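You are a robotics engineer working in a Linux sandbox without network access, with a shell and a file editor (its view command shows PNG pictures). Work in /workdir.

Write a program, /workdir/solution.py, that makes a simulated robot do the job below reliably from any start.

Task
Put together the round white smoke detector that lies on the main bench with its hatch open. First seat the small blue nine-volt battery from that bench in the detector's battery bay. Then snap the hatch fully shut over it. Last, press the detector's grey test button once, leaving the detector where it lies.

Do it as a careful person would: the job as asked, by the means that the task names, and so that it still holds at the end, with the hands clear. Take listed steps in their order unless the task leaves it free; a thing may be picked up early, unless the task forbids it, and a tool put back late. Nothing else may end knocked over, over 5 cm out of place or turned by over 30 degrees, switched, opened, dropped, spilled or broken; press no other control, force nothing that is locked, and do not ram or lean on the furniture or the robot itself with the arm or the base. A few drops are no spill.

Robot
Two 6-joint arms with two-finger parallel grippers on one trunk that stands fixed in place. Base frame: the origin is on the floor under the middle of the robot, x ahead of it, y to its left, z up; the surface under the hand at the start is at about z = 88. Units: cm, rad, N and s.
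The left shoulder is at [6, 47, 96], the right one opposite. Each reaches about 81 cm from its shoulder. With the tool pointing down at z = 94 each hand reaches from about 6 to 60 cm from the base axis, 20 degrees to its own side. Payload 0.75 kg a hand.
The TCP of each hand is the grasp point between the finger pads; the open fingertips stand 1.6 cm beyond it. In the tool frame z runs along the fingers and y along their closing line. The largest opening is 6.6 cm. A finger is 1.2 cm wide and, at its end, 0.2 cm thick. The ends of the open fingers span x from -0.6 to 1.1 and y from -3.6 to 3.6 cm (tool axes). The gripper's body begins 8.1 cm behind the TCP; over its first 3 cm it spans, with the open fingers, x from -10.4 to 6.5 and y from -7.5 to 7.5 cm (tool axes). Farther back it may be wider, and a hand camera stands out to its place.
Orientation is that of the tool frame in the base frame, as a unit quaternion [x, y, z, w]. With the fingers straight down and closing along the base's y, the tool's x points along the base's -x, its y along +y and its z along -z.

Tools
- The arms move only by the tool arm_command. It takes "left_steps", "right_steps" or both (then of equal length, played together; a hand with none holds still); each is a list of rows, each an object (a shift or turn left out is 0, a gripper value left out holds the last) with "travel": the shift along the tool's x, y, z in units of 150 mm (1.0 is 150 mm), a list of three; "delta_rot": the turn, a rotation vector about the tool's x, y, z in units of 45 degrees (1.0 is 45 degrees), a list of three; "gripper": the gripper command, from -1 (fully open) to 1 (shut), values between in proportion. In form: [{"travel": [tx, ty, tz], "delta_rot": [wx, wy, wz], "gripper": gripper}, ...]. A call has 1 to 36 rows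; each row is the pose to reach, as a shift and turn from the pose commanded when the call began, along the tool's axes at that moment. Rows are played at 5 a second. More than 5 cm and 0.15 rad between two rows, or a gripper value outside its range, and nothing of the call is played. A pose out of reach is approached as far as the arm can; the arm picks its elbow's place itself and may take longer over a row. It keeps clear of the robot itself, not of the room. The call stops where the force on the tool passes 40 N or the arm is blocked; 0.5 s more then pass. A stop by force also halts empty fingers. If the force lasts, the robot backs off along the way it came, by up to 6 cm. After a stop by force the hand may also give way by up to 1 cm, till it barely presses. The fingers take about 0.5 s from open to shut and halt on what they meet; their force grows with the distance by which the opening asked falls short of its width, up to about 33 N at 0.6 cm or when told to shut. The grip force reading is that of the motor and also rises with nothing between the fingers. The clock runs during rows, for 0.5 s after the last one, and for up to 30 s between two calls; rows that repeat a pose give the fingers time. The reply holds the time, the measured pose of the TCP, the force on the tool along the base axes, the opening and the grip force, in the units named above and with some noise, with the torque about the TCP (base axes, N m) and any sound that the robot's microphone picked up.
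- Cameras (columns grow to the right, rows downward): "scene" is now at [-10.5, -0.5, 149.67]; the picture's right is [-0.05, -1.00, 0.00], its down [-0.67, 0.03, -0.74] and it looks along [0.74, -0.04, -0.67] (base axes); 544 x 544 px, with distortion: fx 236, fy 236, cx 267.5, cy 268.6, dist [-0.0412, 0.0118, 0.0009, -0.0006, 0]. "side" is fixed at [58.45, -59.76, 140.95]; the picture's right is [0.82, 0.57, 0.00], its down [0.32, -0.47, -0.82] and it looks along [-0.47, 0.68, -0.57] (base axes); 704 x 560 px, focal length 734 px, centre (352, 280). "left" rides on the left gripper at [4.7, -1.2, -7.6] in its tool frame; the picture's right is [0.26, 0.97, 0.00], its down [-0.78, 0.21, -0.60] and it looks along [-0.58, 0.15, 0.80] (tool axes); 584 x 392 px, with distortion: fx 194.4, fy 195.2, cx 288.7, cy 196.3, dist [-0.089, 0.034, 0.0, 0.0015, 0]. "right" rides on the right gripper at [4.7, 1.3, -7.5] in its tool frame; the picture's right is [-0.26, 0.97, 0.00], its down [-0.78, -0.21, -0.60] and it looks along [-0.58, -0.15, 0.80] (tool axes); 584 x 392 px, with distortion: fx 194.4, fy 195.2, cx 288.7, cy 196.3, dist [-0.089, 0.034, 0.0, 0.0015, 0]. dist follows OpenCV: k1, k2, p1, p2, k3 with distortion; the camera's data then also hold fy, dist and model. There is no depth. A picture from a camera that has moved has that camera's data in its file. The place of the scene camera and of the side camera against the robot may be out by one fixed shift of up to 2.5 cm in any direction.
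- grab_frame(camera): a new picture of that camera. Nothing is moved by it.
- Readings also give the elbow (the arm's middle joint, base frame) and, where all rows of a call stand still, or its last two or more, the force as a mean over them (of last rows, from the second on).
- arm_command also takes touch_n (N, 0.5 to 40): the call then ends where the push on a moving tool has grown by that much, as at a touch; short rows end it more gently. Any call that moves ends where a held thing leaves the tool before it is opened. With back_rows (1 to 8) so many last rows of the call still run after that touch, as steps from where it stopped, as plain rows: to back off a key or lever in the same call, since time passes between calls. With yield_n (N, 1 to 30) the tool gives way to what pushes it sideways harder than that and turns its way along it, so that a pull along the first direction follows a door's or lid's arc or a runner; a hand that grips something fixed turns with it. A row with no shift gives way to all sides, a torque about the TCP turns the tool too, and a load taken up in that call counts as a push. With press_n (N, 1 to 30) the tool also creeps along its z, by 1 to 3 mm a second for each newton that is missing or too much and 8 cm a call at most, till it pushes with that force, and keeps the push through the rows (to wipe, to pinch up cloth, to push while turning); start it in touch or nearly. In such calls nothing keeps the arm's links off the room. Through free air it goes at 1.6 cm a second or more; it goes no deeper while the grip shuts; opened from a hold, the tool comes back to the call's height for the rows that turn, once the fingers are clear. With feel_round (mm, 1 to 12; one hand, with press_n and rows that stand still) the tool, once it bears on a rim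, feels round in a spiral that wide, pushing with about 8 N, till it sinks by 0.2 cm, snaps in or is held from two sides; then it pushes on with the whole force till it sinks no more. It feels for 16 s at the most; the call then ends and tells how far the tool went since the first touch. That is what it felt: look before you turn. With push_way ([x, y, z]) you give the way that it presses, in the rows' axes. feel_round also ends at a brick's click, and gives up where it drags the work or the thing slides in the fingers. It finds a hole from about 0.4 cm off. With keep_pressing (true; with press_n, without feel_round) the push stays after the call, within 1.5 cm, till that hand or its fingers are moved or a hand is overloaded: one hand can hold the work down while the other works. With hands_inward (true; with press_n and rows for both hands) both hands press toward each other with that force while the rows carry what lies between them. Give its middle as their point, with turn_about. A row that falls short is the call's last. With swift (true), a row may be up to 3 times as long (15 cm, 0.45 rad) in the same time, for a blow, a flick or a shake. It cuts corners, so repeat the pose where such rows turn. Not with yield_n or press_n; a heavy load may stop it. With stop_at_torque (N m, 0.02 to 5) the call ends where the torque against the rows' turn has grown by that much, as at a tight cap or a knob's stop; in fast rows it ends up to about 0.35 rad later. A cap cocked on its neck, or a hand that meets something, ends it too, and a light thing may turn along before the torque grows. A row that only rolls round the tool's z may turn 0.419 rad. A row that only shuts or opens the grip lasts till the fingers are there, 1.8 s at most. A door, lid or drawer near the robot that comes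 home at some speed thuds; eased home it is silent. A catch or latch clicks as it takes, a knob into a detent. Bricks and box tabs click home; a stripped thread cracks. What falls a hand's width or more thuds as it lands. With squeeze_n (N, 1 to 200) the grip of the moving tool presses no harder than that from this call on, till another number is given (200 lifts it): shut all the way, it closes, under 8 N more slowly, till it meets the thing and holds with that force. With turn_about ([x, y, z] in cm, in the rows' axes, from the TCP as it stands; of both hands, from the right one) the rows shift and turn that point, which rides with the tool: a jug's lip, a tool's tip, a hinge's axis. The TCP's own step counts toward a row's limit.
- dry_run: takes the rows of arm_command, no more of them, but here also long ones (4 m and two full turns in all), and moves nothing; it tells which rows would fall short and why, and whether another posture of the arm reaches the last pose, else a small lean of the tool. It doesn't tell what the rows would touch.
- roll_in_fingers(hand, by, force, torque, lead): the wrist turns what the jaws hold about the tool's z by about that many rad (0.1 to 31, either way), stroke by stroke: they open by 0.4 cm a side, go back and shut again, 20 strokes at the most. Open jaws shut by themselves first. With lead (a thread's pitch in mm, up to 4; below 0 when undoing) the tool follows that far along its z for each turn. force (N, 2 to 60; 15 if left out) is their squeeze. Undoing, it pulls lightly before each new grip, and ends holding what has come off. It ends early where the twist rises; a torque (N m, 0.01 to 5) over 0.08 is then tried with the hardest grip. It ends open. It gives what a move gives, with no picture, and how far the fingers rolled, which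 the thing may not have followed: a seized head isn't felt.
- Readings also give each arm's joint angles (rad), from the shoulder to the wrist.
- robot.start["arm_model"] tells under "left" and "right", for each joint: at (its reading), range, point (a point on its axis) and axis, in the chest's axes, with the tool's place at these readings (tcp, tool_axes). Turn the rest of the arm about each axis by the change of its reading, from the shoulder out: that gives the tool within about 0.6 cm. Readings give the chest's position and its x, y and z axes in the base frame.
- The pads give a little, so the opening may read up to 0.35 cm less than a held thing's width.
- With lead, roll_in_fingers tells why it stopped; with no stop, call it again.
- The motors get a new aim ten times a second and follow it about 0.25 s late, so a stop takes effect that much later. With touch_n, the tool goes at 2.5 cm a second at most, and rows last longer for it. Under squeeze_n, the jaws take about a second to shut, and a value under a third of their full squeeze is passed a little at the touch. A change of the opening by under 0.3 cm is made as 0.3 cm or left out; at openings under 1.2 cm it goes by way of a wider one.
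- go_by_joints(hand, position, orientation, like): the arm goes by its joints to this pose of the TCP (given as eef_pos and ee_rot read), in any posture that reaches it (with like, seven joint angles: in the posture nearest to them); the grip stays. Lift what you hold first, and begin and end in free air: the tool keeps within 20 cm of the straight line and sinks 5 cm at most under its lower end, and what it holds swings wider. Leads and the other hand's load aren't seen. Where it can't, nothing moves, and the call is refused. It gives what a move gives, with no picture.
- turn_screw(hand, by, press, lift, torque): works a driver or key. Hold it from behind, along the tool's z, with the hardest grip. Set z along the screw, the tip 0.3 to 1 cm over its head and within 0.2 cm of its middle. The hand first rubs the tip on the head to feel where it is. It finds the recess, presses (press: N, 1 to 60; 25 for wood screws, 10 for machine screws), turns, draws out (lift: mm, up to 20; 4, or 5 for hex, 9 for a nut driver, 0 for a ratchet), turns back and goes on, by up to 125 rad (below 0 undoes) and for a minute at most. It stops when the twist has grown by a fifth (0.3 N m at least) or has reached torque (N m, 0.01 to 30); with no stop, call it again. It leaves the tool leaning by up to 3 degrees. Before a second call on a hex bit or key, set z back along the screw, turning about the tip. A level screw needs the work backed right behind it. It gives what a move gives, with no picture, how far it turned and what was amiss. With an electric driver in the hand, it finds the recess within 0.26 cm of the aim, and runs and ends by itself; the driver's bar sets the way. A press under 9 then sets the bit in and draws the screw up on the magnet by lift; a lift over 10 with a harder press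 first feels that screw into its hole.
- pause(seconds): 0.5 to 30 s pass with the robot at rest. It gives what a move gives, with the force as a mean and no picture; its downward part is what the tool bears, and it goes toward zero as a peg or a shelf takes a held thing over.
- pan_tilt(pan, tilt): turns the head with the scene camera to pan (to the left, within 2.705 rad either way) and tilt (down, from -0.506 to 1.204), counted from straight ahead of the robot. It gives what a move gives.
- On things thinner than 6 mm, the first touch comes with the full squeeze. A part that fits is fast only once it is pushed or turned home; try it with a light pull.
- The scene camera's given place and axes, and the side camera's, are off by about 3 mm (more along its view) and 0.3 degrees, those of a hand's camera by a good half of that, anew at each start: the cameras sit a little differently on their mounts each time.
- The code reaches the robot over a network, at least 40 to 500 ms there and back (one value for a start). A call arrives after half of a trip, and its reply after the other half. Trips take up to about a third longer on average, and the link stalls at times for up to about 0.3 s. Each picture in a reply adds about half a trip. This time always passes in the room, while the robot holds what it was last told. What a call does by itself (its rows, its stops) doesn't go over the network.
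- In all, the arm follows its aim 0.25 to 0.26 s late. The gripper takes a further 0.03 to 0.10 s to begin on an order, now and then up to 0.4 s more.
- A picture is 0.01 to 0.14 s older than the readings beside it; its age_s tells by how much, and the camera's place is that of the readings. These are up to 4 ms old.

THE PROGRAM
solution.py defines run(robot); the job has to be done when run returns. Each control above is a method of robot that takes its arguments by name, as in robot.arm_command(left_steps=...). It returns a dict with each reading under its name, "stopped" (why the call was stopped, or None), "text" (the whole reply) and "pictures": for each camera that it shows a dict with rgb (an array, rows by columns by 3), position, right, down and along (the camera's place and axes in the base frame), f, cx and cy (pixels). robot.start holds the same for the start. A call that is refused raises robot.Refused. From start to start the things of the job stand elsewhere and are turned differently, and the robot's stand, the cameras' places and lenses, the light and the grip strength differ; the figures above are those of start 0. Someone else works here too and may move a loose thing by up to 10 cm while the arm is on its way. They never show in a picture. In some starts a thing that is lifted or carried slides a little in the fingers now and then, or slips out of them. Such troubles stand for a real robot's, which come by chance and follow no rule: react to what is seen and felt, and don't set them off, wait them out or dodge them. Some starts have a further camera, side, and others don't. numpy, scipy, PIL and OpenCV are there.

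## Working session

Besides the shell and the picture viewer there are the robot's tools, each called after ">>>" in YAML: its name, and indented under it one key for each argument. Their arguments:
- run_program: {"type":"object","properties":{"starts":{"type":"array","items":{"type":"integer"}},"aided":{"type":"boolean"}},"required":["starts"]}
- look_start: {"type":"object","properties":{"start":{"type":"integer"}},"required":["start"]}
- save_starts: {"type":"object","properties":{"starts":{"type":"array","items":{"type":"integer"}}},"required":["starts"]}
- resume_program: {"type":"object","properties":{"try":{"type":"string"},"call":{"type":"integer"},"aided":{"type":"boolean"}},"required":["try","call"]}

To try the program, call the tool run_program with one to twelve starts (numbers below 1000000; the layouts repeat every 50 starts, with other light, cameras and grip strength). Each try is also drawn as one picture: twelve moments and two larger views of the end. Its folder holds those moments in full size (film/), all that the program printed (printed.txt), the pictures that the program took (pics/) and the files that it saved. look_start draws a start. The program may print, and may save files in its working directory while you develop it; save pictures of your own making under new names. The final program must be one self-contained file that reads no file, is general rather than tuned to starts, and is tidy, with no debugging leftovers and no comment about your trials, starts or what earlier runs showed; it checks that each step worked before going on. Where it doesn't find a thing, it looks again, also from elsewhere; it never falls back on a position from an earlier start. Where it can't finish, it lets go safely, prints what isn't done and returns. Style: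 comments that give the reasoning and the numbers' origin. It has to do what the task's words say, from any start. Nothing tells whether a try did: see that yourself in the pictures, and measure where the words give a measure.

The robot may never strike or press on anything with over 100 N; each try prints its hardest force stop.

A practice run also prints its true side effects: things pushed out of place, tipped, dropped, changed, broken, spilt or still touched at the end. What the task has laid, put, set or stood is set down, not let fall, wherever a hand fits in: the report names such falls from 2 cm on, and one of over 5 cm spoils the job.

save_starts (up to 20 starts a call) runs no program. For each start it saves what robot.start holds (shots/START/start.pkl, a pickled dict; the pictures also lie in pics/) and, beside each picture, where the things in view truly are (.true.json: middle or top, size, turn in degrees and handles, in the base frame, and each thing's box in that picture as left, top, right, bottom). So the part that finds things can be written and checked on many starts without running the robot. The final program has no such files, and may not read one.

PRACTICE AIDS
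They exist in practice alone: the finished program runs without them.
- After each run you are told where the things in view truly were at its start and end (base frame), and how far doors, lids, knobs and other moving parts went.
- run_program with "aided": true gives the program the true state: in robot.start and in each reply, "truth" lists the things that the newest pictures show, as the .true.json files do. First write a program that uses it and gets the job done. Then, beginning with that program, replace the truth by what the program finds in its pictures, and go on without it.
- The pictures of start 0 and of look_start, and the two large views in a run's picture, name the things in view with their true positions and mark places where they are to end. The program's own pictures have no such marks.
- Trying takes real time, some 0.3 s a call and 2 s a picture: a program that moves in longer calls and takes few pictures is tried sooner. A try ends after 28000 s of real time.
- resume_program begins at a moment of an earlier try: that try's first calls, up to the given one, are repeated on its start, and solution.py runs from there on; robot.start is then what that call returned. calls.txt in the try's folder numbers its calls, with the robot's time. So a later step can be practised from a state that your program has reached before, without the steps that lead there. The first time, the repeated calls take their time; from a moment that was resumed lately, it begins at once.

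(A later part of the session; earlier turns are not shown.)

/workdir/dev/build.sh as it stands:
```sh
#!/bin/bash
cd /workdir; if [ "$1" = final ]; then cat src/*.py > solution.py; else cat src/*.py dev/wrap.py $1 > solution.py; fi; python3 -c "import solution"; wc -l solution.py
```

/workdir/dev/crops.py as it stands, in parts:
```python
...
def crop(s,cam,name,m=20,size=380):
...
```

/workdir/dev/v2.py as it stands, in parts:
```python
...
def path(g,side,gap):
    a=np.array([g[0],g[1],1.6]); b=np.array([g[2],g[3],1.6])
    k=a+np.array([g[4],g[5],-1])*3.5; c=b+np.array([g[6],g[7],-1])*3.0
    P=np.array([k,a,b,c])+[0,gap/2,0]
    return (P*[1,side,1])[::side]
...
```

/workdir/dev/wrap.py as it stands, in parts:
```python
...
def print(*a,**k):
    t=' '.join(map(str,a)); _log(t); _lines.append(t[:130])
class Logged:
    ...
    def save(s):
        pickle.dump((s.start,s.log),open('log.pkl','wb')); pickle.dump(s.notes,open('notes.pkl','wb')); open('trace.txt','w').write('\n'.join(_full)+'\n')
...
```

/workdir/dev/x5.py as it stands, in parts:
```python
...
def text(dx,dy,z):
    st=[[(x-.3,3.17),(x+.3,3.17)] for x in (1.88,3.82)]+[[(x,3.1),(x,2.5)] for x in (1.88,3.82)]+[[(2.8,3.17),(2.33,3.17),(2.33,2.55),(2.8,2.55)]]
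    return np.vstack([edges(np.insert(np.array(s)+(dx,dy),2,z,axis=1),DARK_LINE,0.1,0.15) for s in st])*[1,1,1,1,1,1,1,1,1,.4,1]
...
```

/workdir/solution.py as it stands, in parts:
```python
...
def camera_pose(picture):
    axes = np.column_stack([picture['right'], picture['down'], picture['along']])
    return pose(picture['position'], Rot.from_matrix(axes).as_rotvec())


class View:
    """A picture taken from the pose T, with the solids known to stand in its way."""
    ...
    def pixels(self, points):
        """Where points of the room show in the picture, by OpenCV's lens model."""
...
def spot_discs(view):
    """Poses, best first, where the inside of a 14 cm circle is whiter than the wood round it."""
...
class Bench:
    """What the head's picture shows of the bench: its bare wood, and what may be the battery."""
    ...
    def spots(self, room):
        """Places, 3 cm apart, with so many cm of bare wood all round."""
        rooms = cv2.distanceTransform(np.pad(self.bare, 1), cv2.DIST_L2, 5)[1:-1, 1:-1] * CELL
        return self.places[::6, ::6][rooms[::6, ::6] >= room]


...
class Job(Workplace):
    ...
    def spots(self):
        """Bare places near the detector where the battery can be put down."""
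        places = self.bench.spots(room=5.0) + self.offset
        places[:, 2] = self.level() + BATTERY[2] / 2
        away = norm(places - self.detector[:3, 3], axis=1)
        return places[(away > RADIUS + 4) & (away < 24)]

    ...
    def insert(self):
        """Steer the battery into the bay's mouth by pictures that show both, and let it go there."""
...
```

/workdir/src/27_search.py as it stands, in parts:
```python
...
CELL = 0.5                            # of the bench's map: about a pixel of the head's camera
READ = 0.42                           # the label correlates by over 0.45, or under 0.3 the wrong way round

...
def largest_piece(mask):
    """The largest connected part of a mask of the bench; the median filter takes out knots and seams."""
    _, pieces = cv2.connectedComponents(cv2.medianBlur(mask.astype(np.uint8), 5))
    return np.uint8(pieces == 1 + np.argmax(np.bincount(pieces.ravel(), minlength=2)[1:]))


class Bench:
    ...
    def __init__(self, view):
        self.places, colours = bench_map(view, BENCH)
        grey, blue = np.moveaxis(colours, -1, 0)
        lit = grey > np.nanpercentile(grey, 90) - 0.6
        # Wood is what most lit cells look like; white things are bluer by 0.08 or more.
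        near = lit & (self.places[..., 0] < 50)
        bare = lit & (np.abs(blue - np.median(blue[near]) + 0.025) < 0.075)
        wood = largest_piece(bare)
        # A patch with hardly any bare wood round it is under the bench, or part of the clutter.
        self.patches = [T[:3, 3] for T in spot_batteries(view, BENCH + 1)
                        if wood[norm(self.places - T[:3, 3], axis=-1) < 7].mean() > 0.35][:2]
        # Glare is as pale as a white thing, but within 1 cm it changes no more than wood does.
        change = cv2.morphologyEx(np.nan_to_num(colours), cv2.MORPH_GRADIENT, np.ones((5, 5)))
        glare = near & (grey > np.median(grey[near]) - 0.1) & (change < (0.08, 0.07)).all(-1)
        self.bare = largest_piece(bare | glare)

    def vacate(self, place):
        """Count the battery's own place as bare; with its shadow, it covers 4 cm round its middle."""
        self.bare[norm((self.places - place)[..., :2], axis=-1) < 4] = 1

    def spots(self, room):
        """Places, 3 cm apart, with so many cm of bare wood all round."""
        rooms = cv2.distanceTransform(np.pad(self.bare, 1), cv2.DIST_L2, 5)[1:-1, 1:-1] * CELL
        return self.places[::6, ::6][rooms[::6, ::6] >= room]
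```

```bash
cd /workdir && sed -n 1260,1620p solution.py
```

```text
                    self.carry(self.detector @ WAY_IN[0][0], speed=4)
                here, tool = self.battery[:3, 3], inv(self.held)
                goals = [flat(*place, yaw_of(self.battery)) for place in self.spots()]
                self.set_down(max(goals, default=self.battery, key=lambda goal: min(
                    self.margin(self.hand, goal @ tool, OPEN), 1) - 0.05 * norm(goal[:3, 3] - here)))
        with contextlib.suppress(Trouble):
            if self.held is not None:
                self.release(OPEN)
            if self.hand:
                self.hand.lift(3)

    # ----- Planning the battery's moves -----

    def lying(self):
        """The battery's pose, levelled unless it clearly leans: a small lean is an error of sight."""
        return levelled(self.battery, self.battery[2, 3]) if lean_of(self.battery) < 10 else self.battery

    def best_way_in(self, battery):
        """The margin, hand and grip that best take the battery from this pose into the bay."""
        options = []
        for hand, (grip, width) in itertools.product(self.hands, BAY_GRIPS):
            margin = min(hand.ease(self.detector @ goal @ grip) for goal, _ in WAY_IN[:2]) - 2.0
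            if margin > -2:
                margin = min(margin, self.margin(hand, battery @ grip, OPEN), 2.0)
            options.append((margin - self.doubt(hand, grip, battery), hand, (grip, width)))
        return max(options, key=lambda option: option[0])

    def doubt(self, hand, grip, battery):
        """The extra margin wanted for a hand that hasn't seen the things yet, or a grip that failed there."""
        failures = sum(hand is h and grip is g and not differs(battery, at, 2.5, 15) for h, g, at in self.misses)
        return 0.7 * (hand is not self.hand) + failures

    def spots(self):
        """Bare places near the detector where the battery can be put down."""
        places = self.bench.spots(room=5.0) + self.offset
        places[:, 2] = self.level() + BATTERY[2] / 2
        away = norm(places - self.detector[:3, 3], axis=1)
        return places[(away > RADIUS + 4) & (away < 24)]

    def plan(self):
        """The hand, grip and goal of the next move; the goal None is the bay.

        Where no hand can take the battery straight there, one first lays it where, and
        turned so that, one can.
        """
        battery = self.lying()
        margin, hand, grip = self.best_way_in(battery)
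        if margin > 0:
            return hand, grip, None
        options = [(margin, hand, grip, None)]
        goals = [flat(*place, yaw) for place in self.spots() for yaw in np.radians(np.arange(0, 360, 20))]
        goals = [(self.best_way_in(goal), goal) for goal in goals]
        for hand, (grip, width) in itertools.product(self.hands, BENCH_GRIPS):
            start = battery @ grip
            first = min(self.margin(hand, start, opening(width)), 2.0) - self.doubt(hand, grip, battery)
            for (onward, next_hand, (next_grip, _)), goal in goals:
                if min(first, onward) > max(margin + 0.7, -1.5):
                    least = min(first, onward, self.margin(hand, goal @ grip, opening(width)))
                    # Of equally safe moves take the short one, with little rolling of the wrists.
                    rolls = (hand.bends(goal @ grip)[2] - hand.bends(start)[2],
                             next_hand.bends(self.detector @ next_grip)[2] - next_hand.bends(goal @ next_grip)[2])
                    way = norm(goal[:3, 3] - battery[:3, 3]) + 2 * norm(goal[:3, 3] - self.detector[:3, 3])
                    effort = 0.01 * way + 0.1 * np.abs(rolls).sum() + 0.05 * width + 0.01 * (180 - lean_of(grip))
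                    options.append((least + 1.5 - effort, hand, (grip, width), goal))
        score, hand, grip, goal = max(options, key=lambda option: option[0])
        if score < -1.5:
            # With nothing else left, the grips that failed get another chance.
            self.misses = []
            raise Trouble('no hand can get at the battery and on to the bay')
        return hand, grip, goal

    def skirt(self, start, targets, speed, heights=(0,)):
        """A joint path for the loaded hand that swerves round the detector, or None if there is none."""
        hand, path, load = self.hand, [start], [BATTERY_BOX.moved(self.held)]
        for target in targets:
            aside = unit(((hand.forward(path[-1])[0] + target) / 2 - self.detector)[:3, 3] * (1, 1, 0))
            # Midway through a long roll of the wrist the battery hangs aslant, up to 1.5 cm lower.
            dip = 1.2 * (abs(hand.bends(target)[2] - path[-1][5]) > 2.5)
            for height, swerve in itertools.product(heights, (0, 2.5, 5)):
                leg = hand.line(path[-1], target, speed, (height + dip) * UP + swerve * aside)
                room = [self.clearance(hand.forward(q)[0], hand.gap(), load) for q in path[-1:] + leg]
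                if min(room) >= min(1.5, room[0] - 0.3, room[-1] - 0.3):
                    path += leg
                    break
            else:
                return None
        return path

    def route(self, target, speed):
        """A joint path for the loaded hand. It keeps low if it can, lest a slip be a long fall."""
        hand, here, start = self.hand, self.hand.pose(), self.hand.joints()
        if not differs(here, target, 9, 25):
            return [start] + hand.line(start, target, speed)
        # If turning on the way would swing the hand into the hatch, it turns at a place with room.
        places = [here[:3, 3]] + [np.r_[place[:2], here[2, 3]] for place in self.spots()]
        places.sort(key=lambda place: norm(place - here[:3, 3]) + norm(place - target[:3, 3]))
        stops = ([shifted(T, place - T[:3, 3]) for T in (here, target)] for place in places)
        stops = (pair for pair in stops if all(hand.ease(T) > 1 and self.clearance(T, OPEN) > 1.8 for T in pair))
        for stop in itertools.chain([[]], itertools.islice(stops, 12)):
            path = self.skirt(start, stop + [target], speed)
            if path:
                return path
        path = self.skirt(start, [target], speed, heights=(2, 5, 11))
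        if not path:
            raise Trouble('there is no way past the detector')
        return path

    # ----- Working with the fingertips; places and turns are in the detector's frame -----

    def stance(self, tips, tilts):
        """Have a hand ready that can take its fingertips to all these places; returns its turn."""
        options = []
        for hand, yaw, tilt, roll in itertools.product(self.hands, (90, 270), tilts, (0, 12, -12, 24, -24, 34, -34)):
            turn = pointing((0, 0, 0), yaw, tilt if yaw == 90 else -tilt, roll)
            poses = [self.at(tip, turn) for tip in tips]
            ease = min(hand.ease(T) for T in poses)
            if ease > 0.7 and all(solid.distance(apply(inv(T) @ self.detector, self.shape.points)).min() > 1
                                  for T in poses for solid in HAND_BODY):
                # Best is upright, with the camera on the far side, and without a change of hands.
                drawbacks = abs(roll) + abs(tilt - tilts[0]) + 30 * (yaw != 90) + 30 * (hand is not self.hand)
                options.append((12 * min(ease, 3) - drawbacks, hand, turn))
        if not options:
            raise Trouble('no hand can reach the detector')
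        _, hand, turn = max(options, key=lambda option: option[0])
        if hand is not self.hand and not self.inspect_detector(hand, self.detector[:3, 3]):
            raise Trouble('the detector is not where it was')
        return turn

    def at(self, tip, turn):
        return self.detector @ pose(tip) @ turn

    def hover(self, tip, turn, gap):
        """Bring the fingertips over the detector: straight if that is a short move, else from above."""
        target = self.at(tip, turn)
        if differs(self.hand.pose(), target, 9, 45):
            self.fly(target, gap)
        if differs(self.hand.pose(), target, 0.2, 3) or abs(self.hand.gap() - gap) > 0.3:
            self.go(target, speed=8, gap=gap)

    def take_aim(self, tip, turn, gaps=(OPEN,)):
        """Hover, and see the detector from there; returns the picture.

        The reading's error of up to 6 degrees acts on the hand's 20 cm, so a turn of the
        hand can move the fingertips by 1.5 cm unnoticed. A look in the working turn mends that.
        """
        for gap in gaps:
            self.hover(tip, turn, gap)
            picture = self.hand.picture()
            if self.see_detector(picture):
                return picture
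        raise Trouble('the detector is not where it was')

    def push(self, tip, turn, forces, back=2 * UP):
        """Come from back of a place, press down on it with the shut fingers, and come up again."""
        self.hover(tip + back, turn, gap=0)
        self.hand.press(self.at(tip, turn), forces)
        self.hand.back_off(self.at(tip + back, turn))

    # ----- Step 1: the battery -----

    def seat_battery(self):
        """Label up and studs to the springs, as the print in the bay asks."""
        self.locate_battery()
        for _ in range(7):
            if self.in_bay():
                return self.push_home()
            hand, grip, goal = self.plan()
            if hand is not self.hand:
                self.locate_detector(hand)
                continue
            self.pick(*grip)
            if goal is None:
                self.insert()
            else:
                self.set_down(goal)
        raise Trouble('the battery is still not in the bay')

    def pick(self, grip, width):
        """Come down on the battery in stages, with a look at each, and lift it."""
        hand, gap = self.hand, opening(width)
        target = self.lying() @ grip
        least = min(self.margin(hand, target, gap) - 0.5, -0.5)
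        # It counts as a miss until the fingers have closed on it.
        self.misses.append((hand, grip, self.lying()))
        self.fly(target, gap)
        for height, speed, leeway in ((3.0, 12, 3.0), (0.0, 5, 1.5), (None, 3, 1.2)):
            self.look()
            before, target = target, self.lying() @ grip
            if differs(before, target, leeway, 20):
                raise Trouble('the battery is not where it was')
            if height == 3.0 and self.margin(hand, target, gap) < least:
                raise Trouble('there is less room for this grip than it seemed')
            # The long way down has to be straight, also after a step back to see better.
            if height == 3.0 and differs(hand.pose(), self.raised(target), 4, 180):
                self.fly(target, gap)
            # Within 0.25 cm, the closing fingers centre it by themselves.
            if height is not None or differs(hand.pose(), target, 0.25, 6):
                self.go(shifted(target, (height or 0) * UP), speed=speed)
        hand.grip(0)
        if abs(hand.gap() - width) > 0.45:
            shut_to = hand.gap()
            hand.grip(gap)
            raise Trouble(f'the fingers shut to {shut_to:.1f} cm, not on {width} cm')
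        self.misses.pop()
        self.held = inv(hand.pose()) @ self.lying()
        self.carry(shifted(self.lying(), 2.5 * UP), speed=6)

    def carry(self, goal, speed):
        """Take the held battery to a pose; see that it is still held, and how."""
        hand, width, target = self.hand, self.hand.gap(), goal @ inv(self.held)
        if hand.ease(target) < 0:
            raise Trouble('the hand cannot reach on with the battery as it is held')
        stopped = hand.follow(self.route(target, speed))
        self.battery = hand.pose() @ self.held
        if hand.gap() < width - 0.8:
            self.held = None
            raise Trouble('the battery has slipped from the fingers')
        if stopped:
            raise Trouble(f'the {hand.name} hand was stopped: {stopped}')
        return self.look_at_load()

    def release(self, gap):
        self.battery, self.held = self.hand.pose() @ self.held, None
        self.hand.grip(gap)

    def set_down(self, goal):
        """Lay the held battery on the bench, and see where it lies."""
        self.carry(shifted(goal, 2.5 * UP), speed=10)
        # Aim a little into the bench; the soft arm makes that a push of a few newtons.
        self.hand.move(shifted(goal, -0.3 * UP) @ inv(self.held), speed=3)
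        self.release(opening(self.hand.gap()))
        self.hand.lift(3)
        self.look()

    def insert(self):
        """Steer the battery into the bay's mouth by pictures that show both, and let it go there."""
        stage = 0
        for _ in range(14):
            last = WAY_IN[-1][0] @ inv(self.held)
            if self.clearance(self.detector @ last, self.hand.gap()) < 0.6:
                raise Trouble('the battery has turned too far in the fingers')
            # Fingertips that dip below the rim would wedge between the bay's ends as they open.
            dip = RIM - min(apply(last, finger.corners)[:, 2].min() for finger in finger_solids(self.hand.gap()))
            goal, leeway = WAY_IN[stage]
            goal = shifted(goal, np.clip(dip, 0, 0.2) * UP)
            both = self.carry(self.detector @ goal, speed=4 if stage else 10)
            off = inv(self.detector @ goal) @ self.battery
            # The bay is 0.4 cm wider than the battery; a turn takes up room at its ends.
            fits = np.abs(off[:3, 3]) + (0, abs(yaw_of(off)) * BATTERY[0] / 2, 0) < leeway
            if both and fits.all():
                stage += 1
            elif not both or (stage == 2 and not fits[:2].all()):
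                stage -= 1
            if stage < 0:
                raise Trouble('the battery and the detector are not both in sight')
            if stage == len(WAY_IN):
                # The pads give 0.1 cm or so; this leaves them just clear of the battery and the walls.
                self.release(self.hand.gap() + 0.4)
                self.hand.lift(2.5)
                return self.look_into_bay()
        raise Trouble('the battery would not line up with the bay')

    def look_into_bay(self):
        # From in front of the bay, the label doesn't glare.
        tip = (0, -6.5, 6.5)
        self.hover(tip, self.stance([tip], (22, 30)), OPEN)
        if not self.look(ON_SPRINGS, SEAT):
            raise Trouble('the detector is not where it was')

    def in_bay(self):
        """Whether the battery lies between the bay's walls, with its studs towards the springs."""
        at = inv(self.detector @ SEAT) @ self.battery
        return abs(at[0, 3] - 0.3) < 1 and abs(at[1, 3]) < 0.5 and at[2, 3] < 1.7 and at[0, 0] > 0.7

    def push_home(self):
        """Press the battery's high end down past the springs, harder each time, till it lies flat."""
        # The fingers lean, so they keep towards the far wall. They meet the high end 1.7 cm
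        # over this place, and their slanting way draws the battery back off the springs.
        tip, back = np.array([0.9, -1.8, SEAT[2, 3] + BATTERY[2] / 2]), np.array([1.2, 0, 3.0])
        for force in (6, 14, 22, 30):
            self.push(tip, self.stance([tip + back, tip], (22, 30)), [force], back)
            self.look_into_bay()
            if not self.in_bay():
                raise Trouble('the battery has left the bay')
            at = inv(self.detector @ SEAT) @ self.battery
            if at[2, 3] < 0.35 and lean_of(at) < 9:
                return
        raise Trouble('the battery would not go down past the springs')

    # ----- Step 2: the hatch -----

    def shut_hatch(self):
        """Draw the hatch down, and press on it till its catch clicks."""
        # The hinge has friction enough for the hatch to stay at any angle; 10 degrees off, it still fits.
        self.shapes = [Detector(angle) for angle in (0, 20, 40, 60, 80, HATCH_OPEN)]
        if self.shape.angle > 45:
            self.sweep_hatch()
        angle = self.see_hatch()
        # The tab gives the most leverage; on the plate the fingers can't slide off.
        # With the joints' friction, the last force is just short of the robot's stop at 40 N.
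        for tip in np.array([(0, -5.7, 3.95), (0, -4.4, 3.7)]):
            if angle < 45 and not self.link.clicks:
                self.push(tip, self.stance([tip + 2 * UP, tip], (10, 0, 20)), (6, 11, 17, 24, 32))
                angle = self.see_hatch()
        # Resting on its catch, it stands under 4 degrees open, too little to see; the click tells.
        if angle > 12 or not self.link.clicks:
            raise Trouble('the hatch has not clicked shut')
        self.shapes = self.shapes[:1]

    def sweep_hatch(self):
        """Hook the shut fingers behind the hatch, and draw it forward and down nearly to its catch."""
        # The arc is inside the plate's 5.5 cm; the way there passes 2 cm over and behind the tab.
        angles = np.radians([120, 105, 90, 75, 60, 45, 30, 17, 17])
        arc = zip(HINGE[1] - 4.5 * np.cos(angles), HINGE[2] + 4.5 * np.sin(angles))
        tips = [(0, y, z) for y, z in [(-2, 12.5), (4.2, 12.5), (4.2, 7.6), *arc, (-3, 9.0)]]
        turn = self.stance(tips, (0, 10))
        # From this height, the detector shows beside the shut fingers; else between the open ones.
        self.take_aim(tips[0], turn, gaps=(0, OPEN))
        self.hover(tips[0], turn, gap=0)
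        self.go(*[self.at(tip, turn) for tip in tips[1:]], speed=5)
        self.shape = Detector(20)

    def see_hatch(self):
        """The hatch's angle, seen from above."""
        tip = (0, -2, 9)
        picture = self.take_aim(tip, self.stance([tip], (20, 10, 30)))
        return hatch_angle(self.hand.view(picture), self.detector)

    # ----- Step 3: the button -----

    def press_button(self):
        """Press straight down, so that the detector stays where it lies. Once it has clicked, never again."""
        if self.link.clicks:
            return
        turn = self.stance([BUTTON + 3.5 * UP, BUTTON], (15, 25, 5))
        # The last look is between the open fingers; shut ones would hide most of the detector.
        self.take_aim(BUTTON + 3.5 * UP, turn)
        # One press: the push only ever grows, till the button clicks, and is not repeated.
        self.push(BUTTON, turn, (3, 7, 13, 21, 32))
        if not self.link.clicks:
            raise Impasse('the test button was pushed but did not click')


def run(robot):
    """Do the steps in order, each with its number of tries, and end with the hands clear."""
    job = Job(robot)
    steps = [('seating the battery', job.seat_battery, 10),
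             ('shutting the hatch', job.shut_hatch, 3),
             ('pressing the test button', job.press_button, 3)]
    try:
        while steps:
            job.persist(*steps[0][1:])
            steps.pop(0)
        print('Done: the battery is seated, the hatch is shut and the test button has been pressed.')
    except Impasse as impasse:
        print(f'Not done: {", ".join(name for name, *_ in steps)}; {impasse}.')
        job.let_go()
    with contextlib.suppress(Trouble):
        job.park()
```

```bash
cd /workdir && python3 - <<'E'
from PIL import Image, ImageDraw
import glob,os
d='runs/037_start172/pics/'
names=['007_scene','009_right','012_right','016_scene','018_right','021_right','025_scene','027_right','030_right','032_right','035_right','038_right','040_right','043_right','045_right','049_left']
W,H=440,295
im=Image.new('RGB',(W*4,H*4))
for i,n in enumerate(names):
    p=Image.open(d+n+'.png').convert('RGB')
    p.thumbnail((W,H)) if 'scene' not in n else None
    if 'scene' in n: p=p.crop((52,80,492,375))
    im.paste(p,(W*(i%4),H*(i//4)))
    ImageDraw.Draw(im).text((W*(i%4)+3,H*(i//4)+3),n,fill=(255,255,0))
im.save('dev/a.png')
E
```

```text
(no output)
```

View /workdir/dev/a.png

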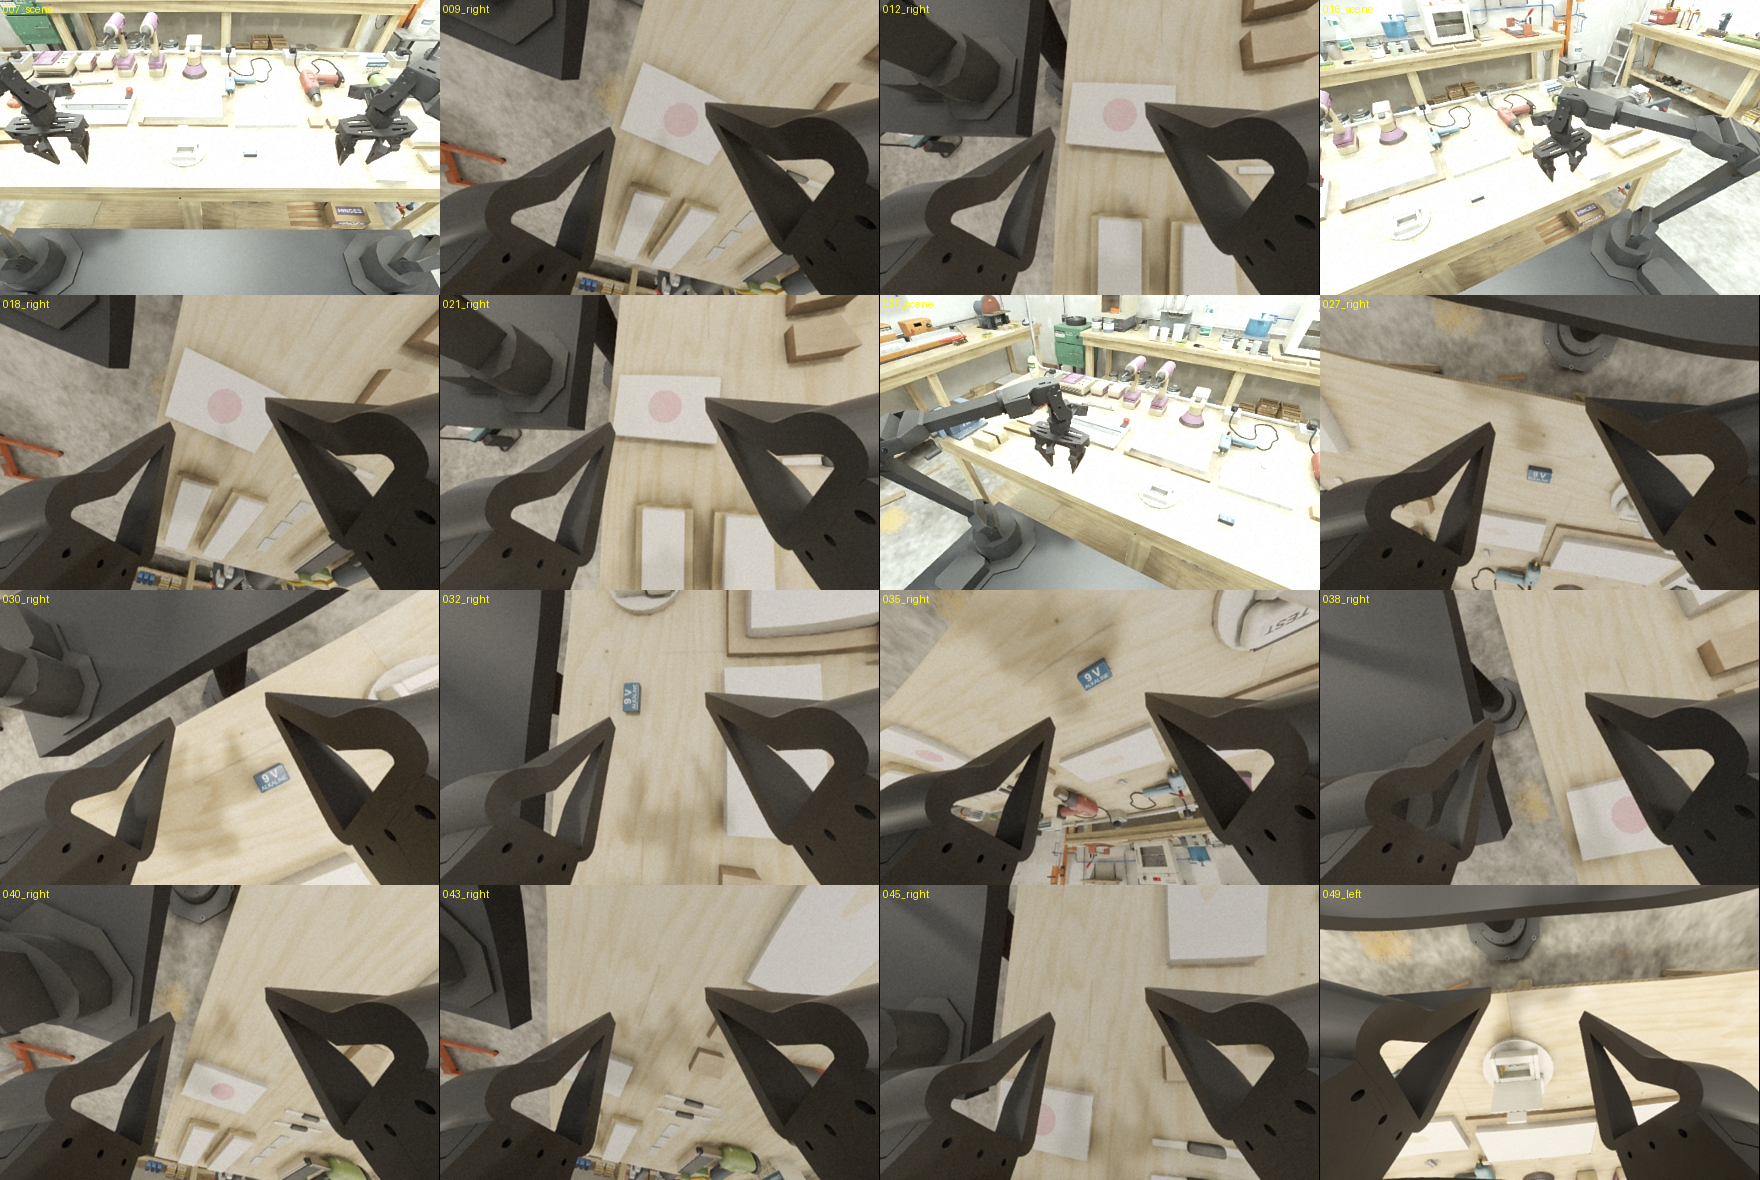

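```bash
cd /workdir && cat > dev/t20.py <<'E'
import sys,json,glob,os,numpy as np,cv2
from PIL import Image
sys.path.insert(0,'/workdir')
import solution as S
def load(p):
    j=json.load(open(p[:-4]+'.json')); j['rgb']=np.array(Image.open(p).convert('RGB')); return j
if __name__=='__main__':
    rows=[]
    for p in sorted(glob.glob('runs/*/pics/*_scene.png')+glob.glob('shots/*/pics/*_scene.png')):
        try: pic=load(p)
        except Exception as e: continue
        if p.startswith('runs') and os.path.basename(p).startswith('000'): pass
        v=S.View(pic,S.camera_pose(pic))
        x,y=np.meshgrid(np.arange(28,50,1.0),np.arange(-30,30,1.0))
        px=v.pixels(np.dstack([x,y,np.full_like(x,88)])).reshape(-1,2).round().astype(int)
        px=px[((px>=0)&(px<544)).all(1)]
        c=pic['rgb'][px[:,1],px[:,0]]
        c=c[c.mean(1)>100]
        if len(c)<100: continue
        rows.append((np.median(c[:,2]),np.median(c[:,1]),np.median(c[:,0]),p))
    rows.sort(reverse=True)
    seen=set()
    n=0
    for b,g,r,p in rows:
        k=p.split('/')[1].split('start')[-1]
        if k in seen: continue
        seen.add(k); n+=1
        if n<25: print(r,g,b,p)
    print(n)
E
python3 dev/t20.py; ls shots | wc -l; ls dev
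```

```text
254.0 254.0 254.0 runs/037_start172/pics/025_scene.png
254.0 252.0 233.0 runs/033_start57/pics/007_scene.png
253.0 251.0 233.0 runs/023_start60/pics/007_scene.png
252.0 239.0 219.0 runs/025_start100/pics/007_scene.png
246.0 236.0 216.0 runs/034_start66/pics/110_scene.png
238.0 227.0 214.0 runs/019_start34/pics/007_scene.png
223.0 220.0 212.0 runs/025_start120/pics/007_scene.png
247.0 233.0 211.0 runs/032_start109/pics/007_scene.png
236.0 228.0 210.0 runs/019_start37/pics/007_scene.png
210.0 217.0 210.0 runs/025_start111/pics/007_scene.png
248.0 233.0 208.0 runs/018_start24/pics/007_scene.png
240.0 226.0 208.0 runs/025_start108/pics/007_scene.png
230.0 222.0 208.0 runs/026_start44/pics/007_scene.png
184.0 206.0 208.0 runs/029_start80/pics/000_scene.png
232.0 224.0 207.0 runs/018_start20/pics/007_scene.png
220.0 215.5 205.0 runs/025_start105/pics/007_scene.png
231.0 221.0 204.0 runs/015_start15/pics/007_scene.png
215.0 217.0 204.0 runs/029_start113/pics/007_scene.png
226.0 219.0 203.0 runs/036_start124/pics/000_scene.png
232.0 217.0 202.0 runs/036_start132/pics/007_scene.png
221.0 217.0 201.0 runs/017_start8/pics/007_scene.png
216.0 211.0 199.0 shots/3/pics/000_scene.png
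208.0 210.0 198.0 runs/037_start180/pics/000_scene.png
219.0 206.0 198.0 runs/019_start28/pics/089_scene.png
95
40
P.pkl
R1.pkl
R2.pkl
R3.pkl
TT.pkl
Ts.pkl
Y1.pkl
Y6.pkl
a.png
b.png
ba.py
ba2.py
base0.py
build.sh
c.png
calls.py
crops.py
ed.py
force_abort.py
fric.py
geo.py
kin.py
lag.py
lib.py
lint.py
logger.py
mkreplay.py
mkreplay2.py
mkset.py
pl.sh
raw.py
ref.pkl
scenes.pkl
set1.pkl
set2.pkl
sheet.py
show.py
solution_final_026.py
summ.py
t1.py
t10.py
t11.py
t12.py
t13.py
t14.py
t15.py
t16.py
t17.py
t18.py
t2.py
t20.py
t3.py
t4.py
t5.py
t6.py
t7.py
t8.py
t9.py
thing.py
v1.py
v2.py
v3.py
v4.py
v5.py
v6.py
v7.py
w1.py
w2.py
w3.py
w4.py
w5.py
w6.py
w7.py
wrap.py
x1.py
x10.py
x11.py
x12.py
x2.py
x3.py
x4.py
x5.py
x6.py
x7.py
x8.py
x9.py
x_drop.py
x_swing.py
y1.py
y2.py
y3.py
y4.py
y5.py
y6.py
y7.py
z1.py
z2.py
```

```bash
cd /workdir && cat > dev/t21.py <<'E'
import sys,numpy as np,cv2
sys.path.insert(0,'/workdir'); sys.path.insert(0,'/workdir/dev')
import solution as S
from t20 import load
from PIL import Image
rows=[]
for p in sys.argv[1:]:
    pic=load(p); v=S.View(pic,S.camera_pose(pic)); b=S.Bench(v)
    print(p,'discs',[T[:3,3].round(1) for T in S.spot_discs(v)],'patches',[q.round(1) for q in b.patches])
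    px=v.pixels(b.places).astype(np.float32)
    top=cv2.remap(pic['rgb'],px,None,cv2.INTER_LINEAR)
    g=(255*(top/255.)**3).astype(np.uint8)
    o=top.copy(); o[b.bare>0]=(0.6*o[b.bare>0]+(0,100,0)).astype(np.uint8)
    for s in b.spots(5.0):
        o[int((s[1]+70)/.5),int((s[0]-5)/.5)]=(255,0,0)
    f=lambda a: cv2.resize(np.ascontiguousarray(a.transpose(1,0,2)[::-1,::-1]),None,fx=3,fy=3,interpolation=cv2.INTER_NEAREST)
    rows.append(np.hstack([f(g),f(o)]))
Image.fromarray(np.vstack(rows)).save('dev/a.png')
E
python3 dev/t21.py runs/037_start172/pics/0{07,16,25}_scene.png
```

```text
runs/037_start172/pics/007_scene.png discs [array([ 36.7, -59.5,  87.8])] patches [array([ 45.7, -12.1,  89.1])]
runs/037_start172/pics/016_scene.png discs [array([ 39.1, -59.8,  88.1])] patches []
runs/037_start172/pics/025_scene.png discs [] patches [array([ 45.3, -11.9,  88.9]), array([56. , 50.5, 89.2])]
```

View /workdir/dev/a.png

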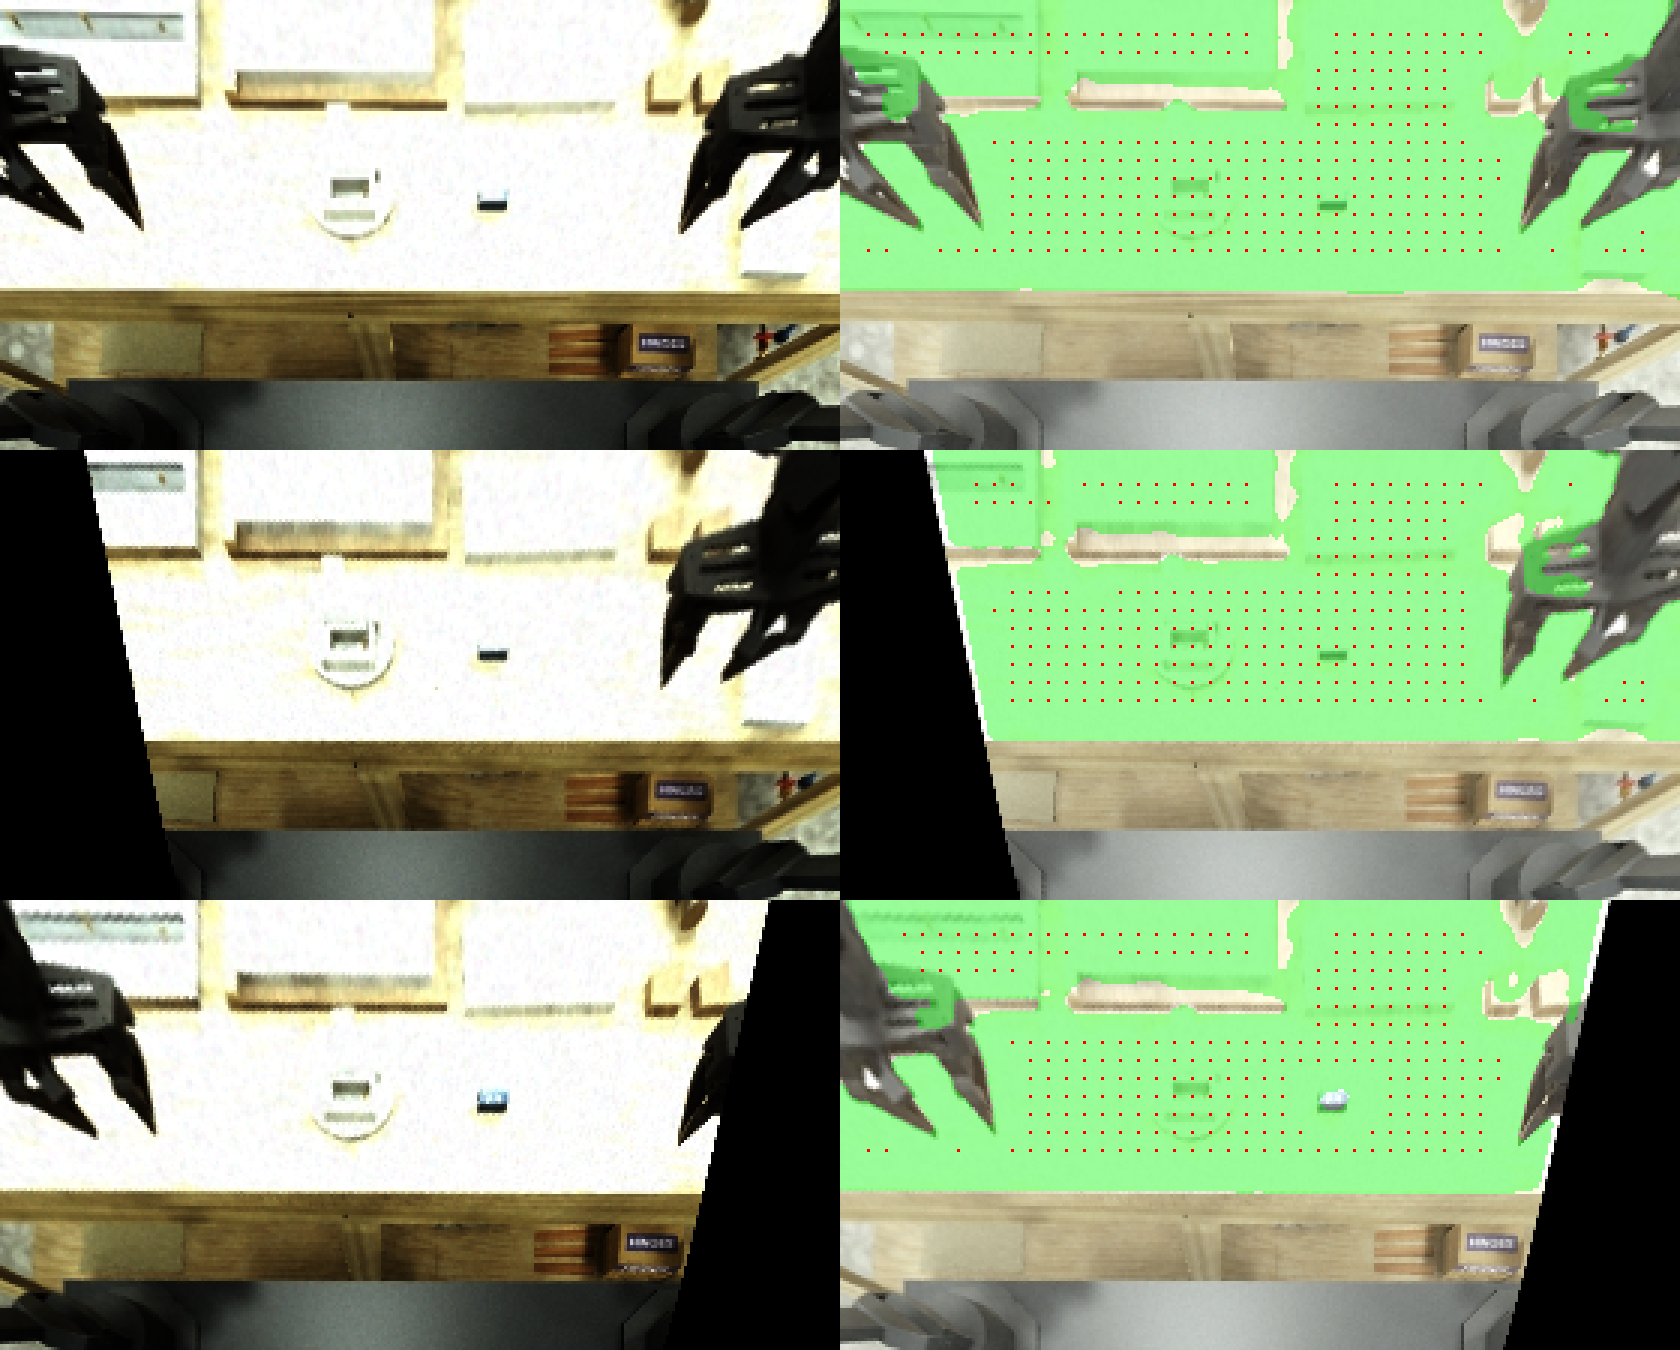

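```bash
cd /workdir && cat > dev/t22.py <<'E'
import sys,json,glob,os,numpy as np,collections
from PIL import Image
res=collections.defaultdict(list)
for d in sorted(glob.glob('runs/*_start*')):
    k=d.split('start')[-1]
    ps=[p for p in sorted(glob.glob(d+'/pics/*.png')) if p.endswith(('left.png','right.png'))]
    for p in ps[::2]:
        a=np.array(Image.open(p).convert('RGB'))[::4,::4].reshape(-1,3)
        c=a[a.mean(1)>110]
        if len(c)<1000: continue
        res[k,p.split('_')[-1]].append(((c.min(1)>245).mean(),(c[:,0]>250).mean(),np.median(c[:,2]),p))
rows=sorted(((max(v),k) for k,v in res.items()),reverse=True)
for m,k in rows[:16]: print(k,np.round(m[:3],2),m[3],'median',np.round(np.median([x[:3] for x in res[k]],axis=0),2))
print(len(rows))
E
python3 dev/t22.py; python3 - <<'E'
from PIL import Image
import numpy as np
for n in ('000','007','016','025'):
    a=np.array(Image.open(f'/workdir/runs/037_start172/pics/{n}_scene.png').convert('RGB'))
    print(n,a.mean(),np.median(a),(a.min(2)>245).mean())
E
```

```text
('27', 'right.png') [  0.22   0.26 197.  ] runs/018_start27/pics/010_right.png median [  0.22   0.26 197.  ]
('138', 'right.png') [2.00e-01 1.10e-01 1.98e+02] runs/036_start138/pics/010_right.png median [  0.   0. 180.]
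('113', 'right.png') [1.70e-01 3.00e-02 2.03e+02] runs/029_start113/pics/010_right.png median [  0.   0. 179.]
('8', 'right.png') [1.7e-01 1.8e-01 2.0e+02] runs/017_start8/pics/010_right.png median [  0.   0. 184.]
('57', 'right.png') [1.50e-01 1.30e-01 2.04e+02] runs/030_start57/pics/017_right.png median [  0.   0. 192.]
('22', 'left.png') [1.50e-01 9.00e-02 1.85e+02] runs/018_start22/pics/124_left.png median [  0.    0.  170.5]
('47', 'right.png') [1.40e-01 5.30e-01 2.02e+02] runs/026_start47/pics/032_right.png median [1.00e-02 9.00e-02 1.89e+02]
('31', 'left.png') [1.10e-01 6.60e-01 2.24e+02] runs/022_start31/pics/001_left.png median [9.000e-02 6.300e-01 2.195e+02]
('35', 'right.png') [1.10e-01 1.80e-01 1.82e+02] runs/029_start35/pics/010_right.png median [  0.    0.  164.5]
('126', 'right.png') [1.00e-01 4.00e-02 1.92e+02] runs/036_start126/pics/015_right.png median [3.00e-02 2.00e-02 1.78e+02]
('17', 'left.png') [9.00e-02 3.80e-01 2.02e+02] runs/017_start17/pics/063_left.png median [0.00e+00 1.10e-01 1.94e+02]
('100', 'left.png') [7.00e-02 5.10e-01 2.03e+02] runs/025_start100/pics/000_left.png median [6.000e-02 3.800e-01 1.975e+02]
('24', 'right.png') [7.00e-02 6.60e-01 2.16e+02] runs/018_start24/pics/029_right.png median [2.00e-02 1.40e-01 1.96e+02]
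('6', 'left.png') [6.00e-02 1.20e-01 2.11e+02] runs/017_start6/pics/102_left.png median [  0.   0. 194.]
('125', 'left.png') [6.00e-02 1.10e-01 2.04e+02] runs/036_start125/pics/001_left.png median [5.000e-02 8.000e-02 2.025e+02]
('147', 'left.png') [5.00e-02 1.10e-01 1.99e+02] runs/037_start147/pics/000_left.png median [1.00e-02 1.00e-02 1.83e+02]
190
000 178.6252027465398 177.0 0.16228170955882354
007 180.40476206567186 181.0 0.1676713884083045
016 194.82431899690022 205.0 0.22783980320069205
025 187.6522525140571 192.0 0.1893585099480969
```

```bash
cd /workdir && cp solution.py dev/solution_final_037.py && rm -rf src_v5 && cp -r src src_v5 && python3 - <<'E'
p='src/27_search.py'
import glob
p=[f for f in glob.glob('src/27*')][0]
s=open(p).read()
old="""        self.bare = largest_piece(bare | glare)
"""
new="""        self.bare = largest_piece(bare | glare)
        # Where the wood is burnt out to white, a board shows only by its shaded front, which is
        # wider than the battery's 6 cm. Nothing behind such a front is known to be bare.
        burnt = grey > BURNT
        if burnt[near].mean() > 0.3:
            shade = np.uint8((np.cumsum(burnt, axis=1) > 2 / CELL) & (grey < BURNT - 0.04))
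            fronts = cv2.morphologyEx(cv2.dilate(shade, np.ones((1, 3))), cv2.MORPH_OPEN, np.ones((15, 1)))
            self.bare[np.cumsum(fronts, axis=1) > 0] = 0
"""
assert s.count(old)==1
s=s.replace(old,new)
old2="""READ = 0.42 """
new2="""BURNT = np.log(246 + 20)              # the greyness of a pixel that is within its noise of 255
READ = 0.42 """
assert s.count(old2)==1
s=s.replace(old2,new2)
open(p,'w').write(s)
E
dev/build.sh final && python3 dev/t21.py runs/037_start172/pics/0{07,16,25}_scene.png runs/033_start57/pics/007_scene.png
```

```text
1626 solution.py
runs/037_start172/pics/007_scene.png discs [array([ 36.7, -59.5,  87.8])] patches [array([ 45.7, -12.1,  89.1])]
runs/037_start172/pics/016_scene.png discs [array([ 39.1, -59.8,  88.1])] patches []
runs/037_start172/pics/025_scene.png discs [] patches [array([ 45.3, -11.9,  88.9]), array([56. , 50.5, 89.2])]
runs/033_start57/pics/007_scene.png discs [array([46. ,  4.8, 88.6]), array([ 38.9, -66. ,  87.9])] patches [array([ 48.7, -13.3,  89. ]), array([ 55.4, -50.9,  89. ])]
```

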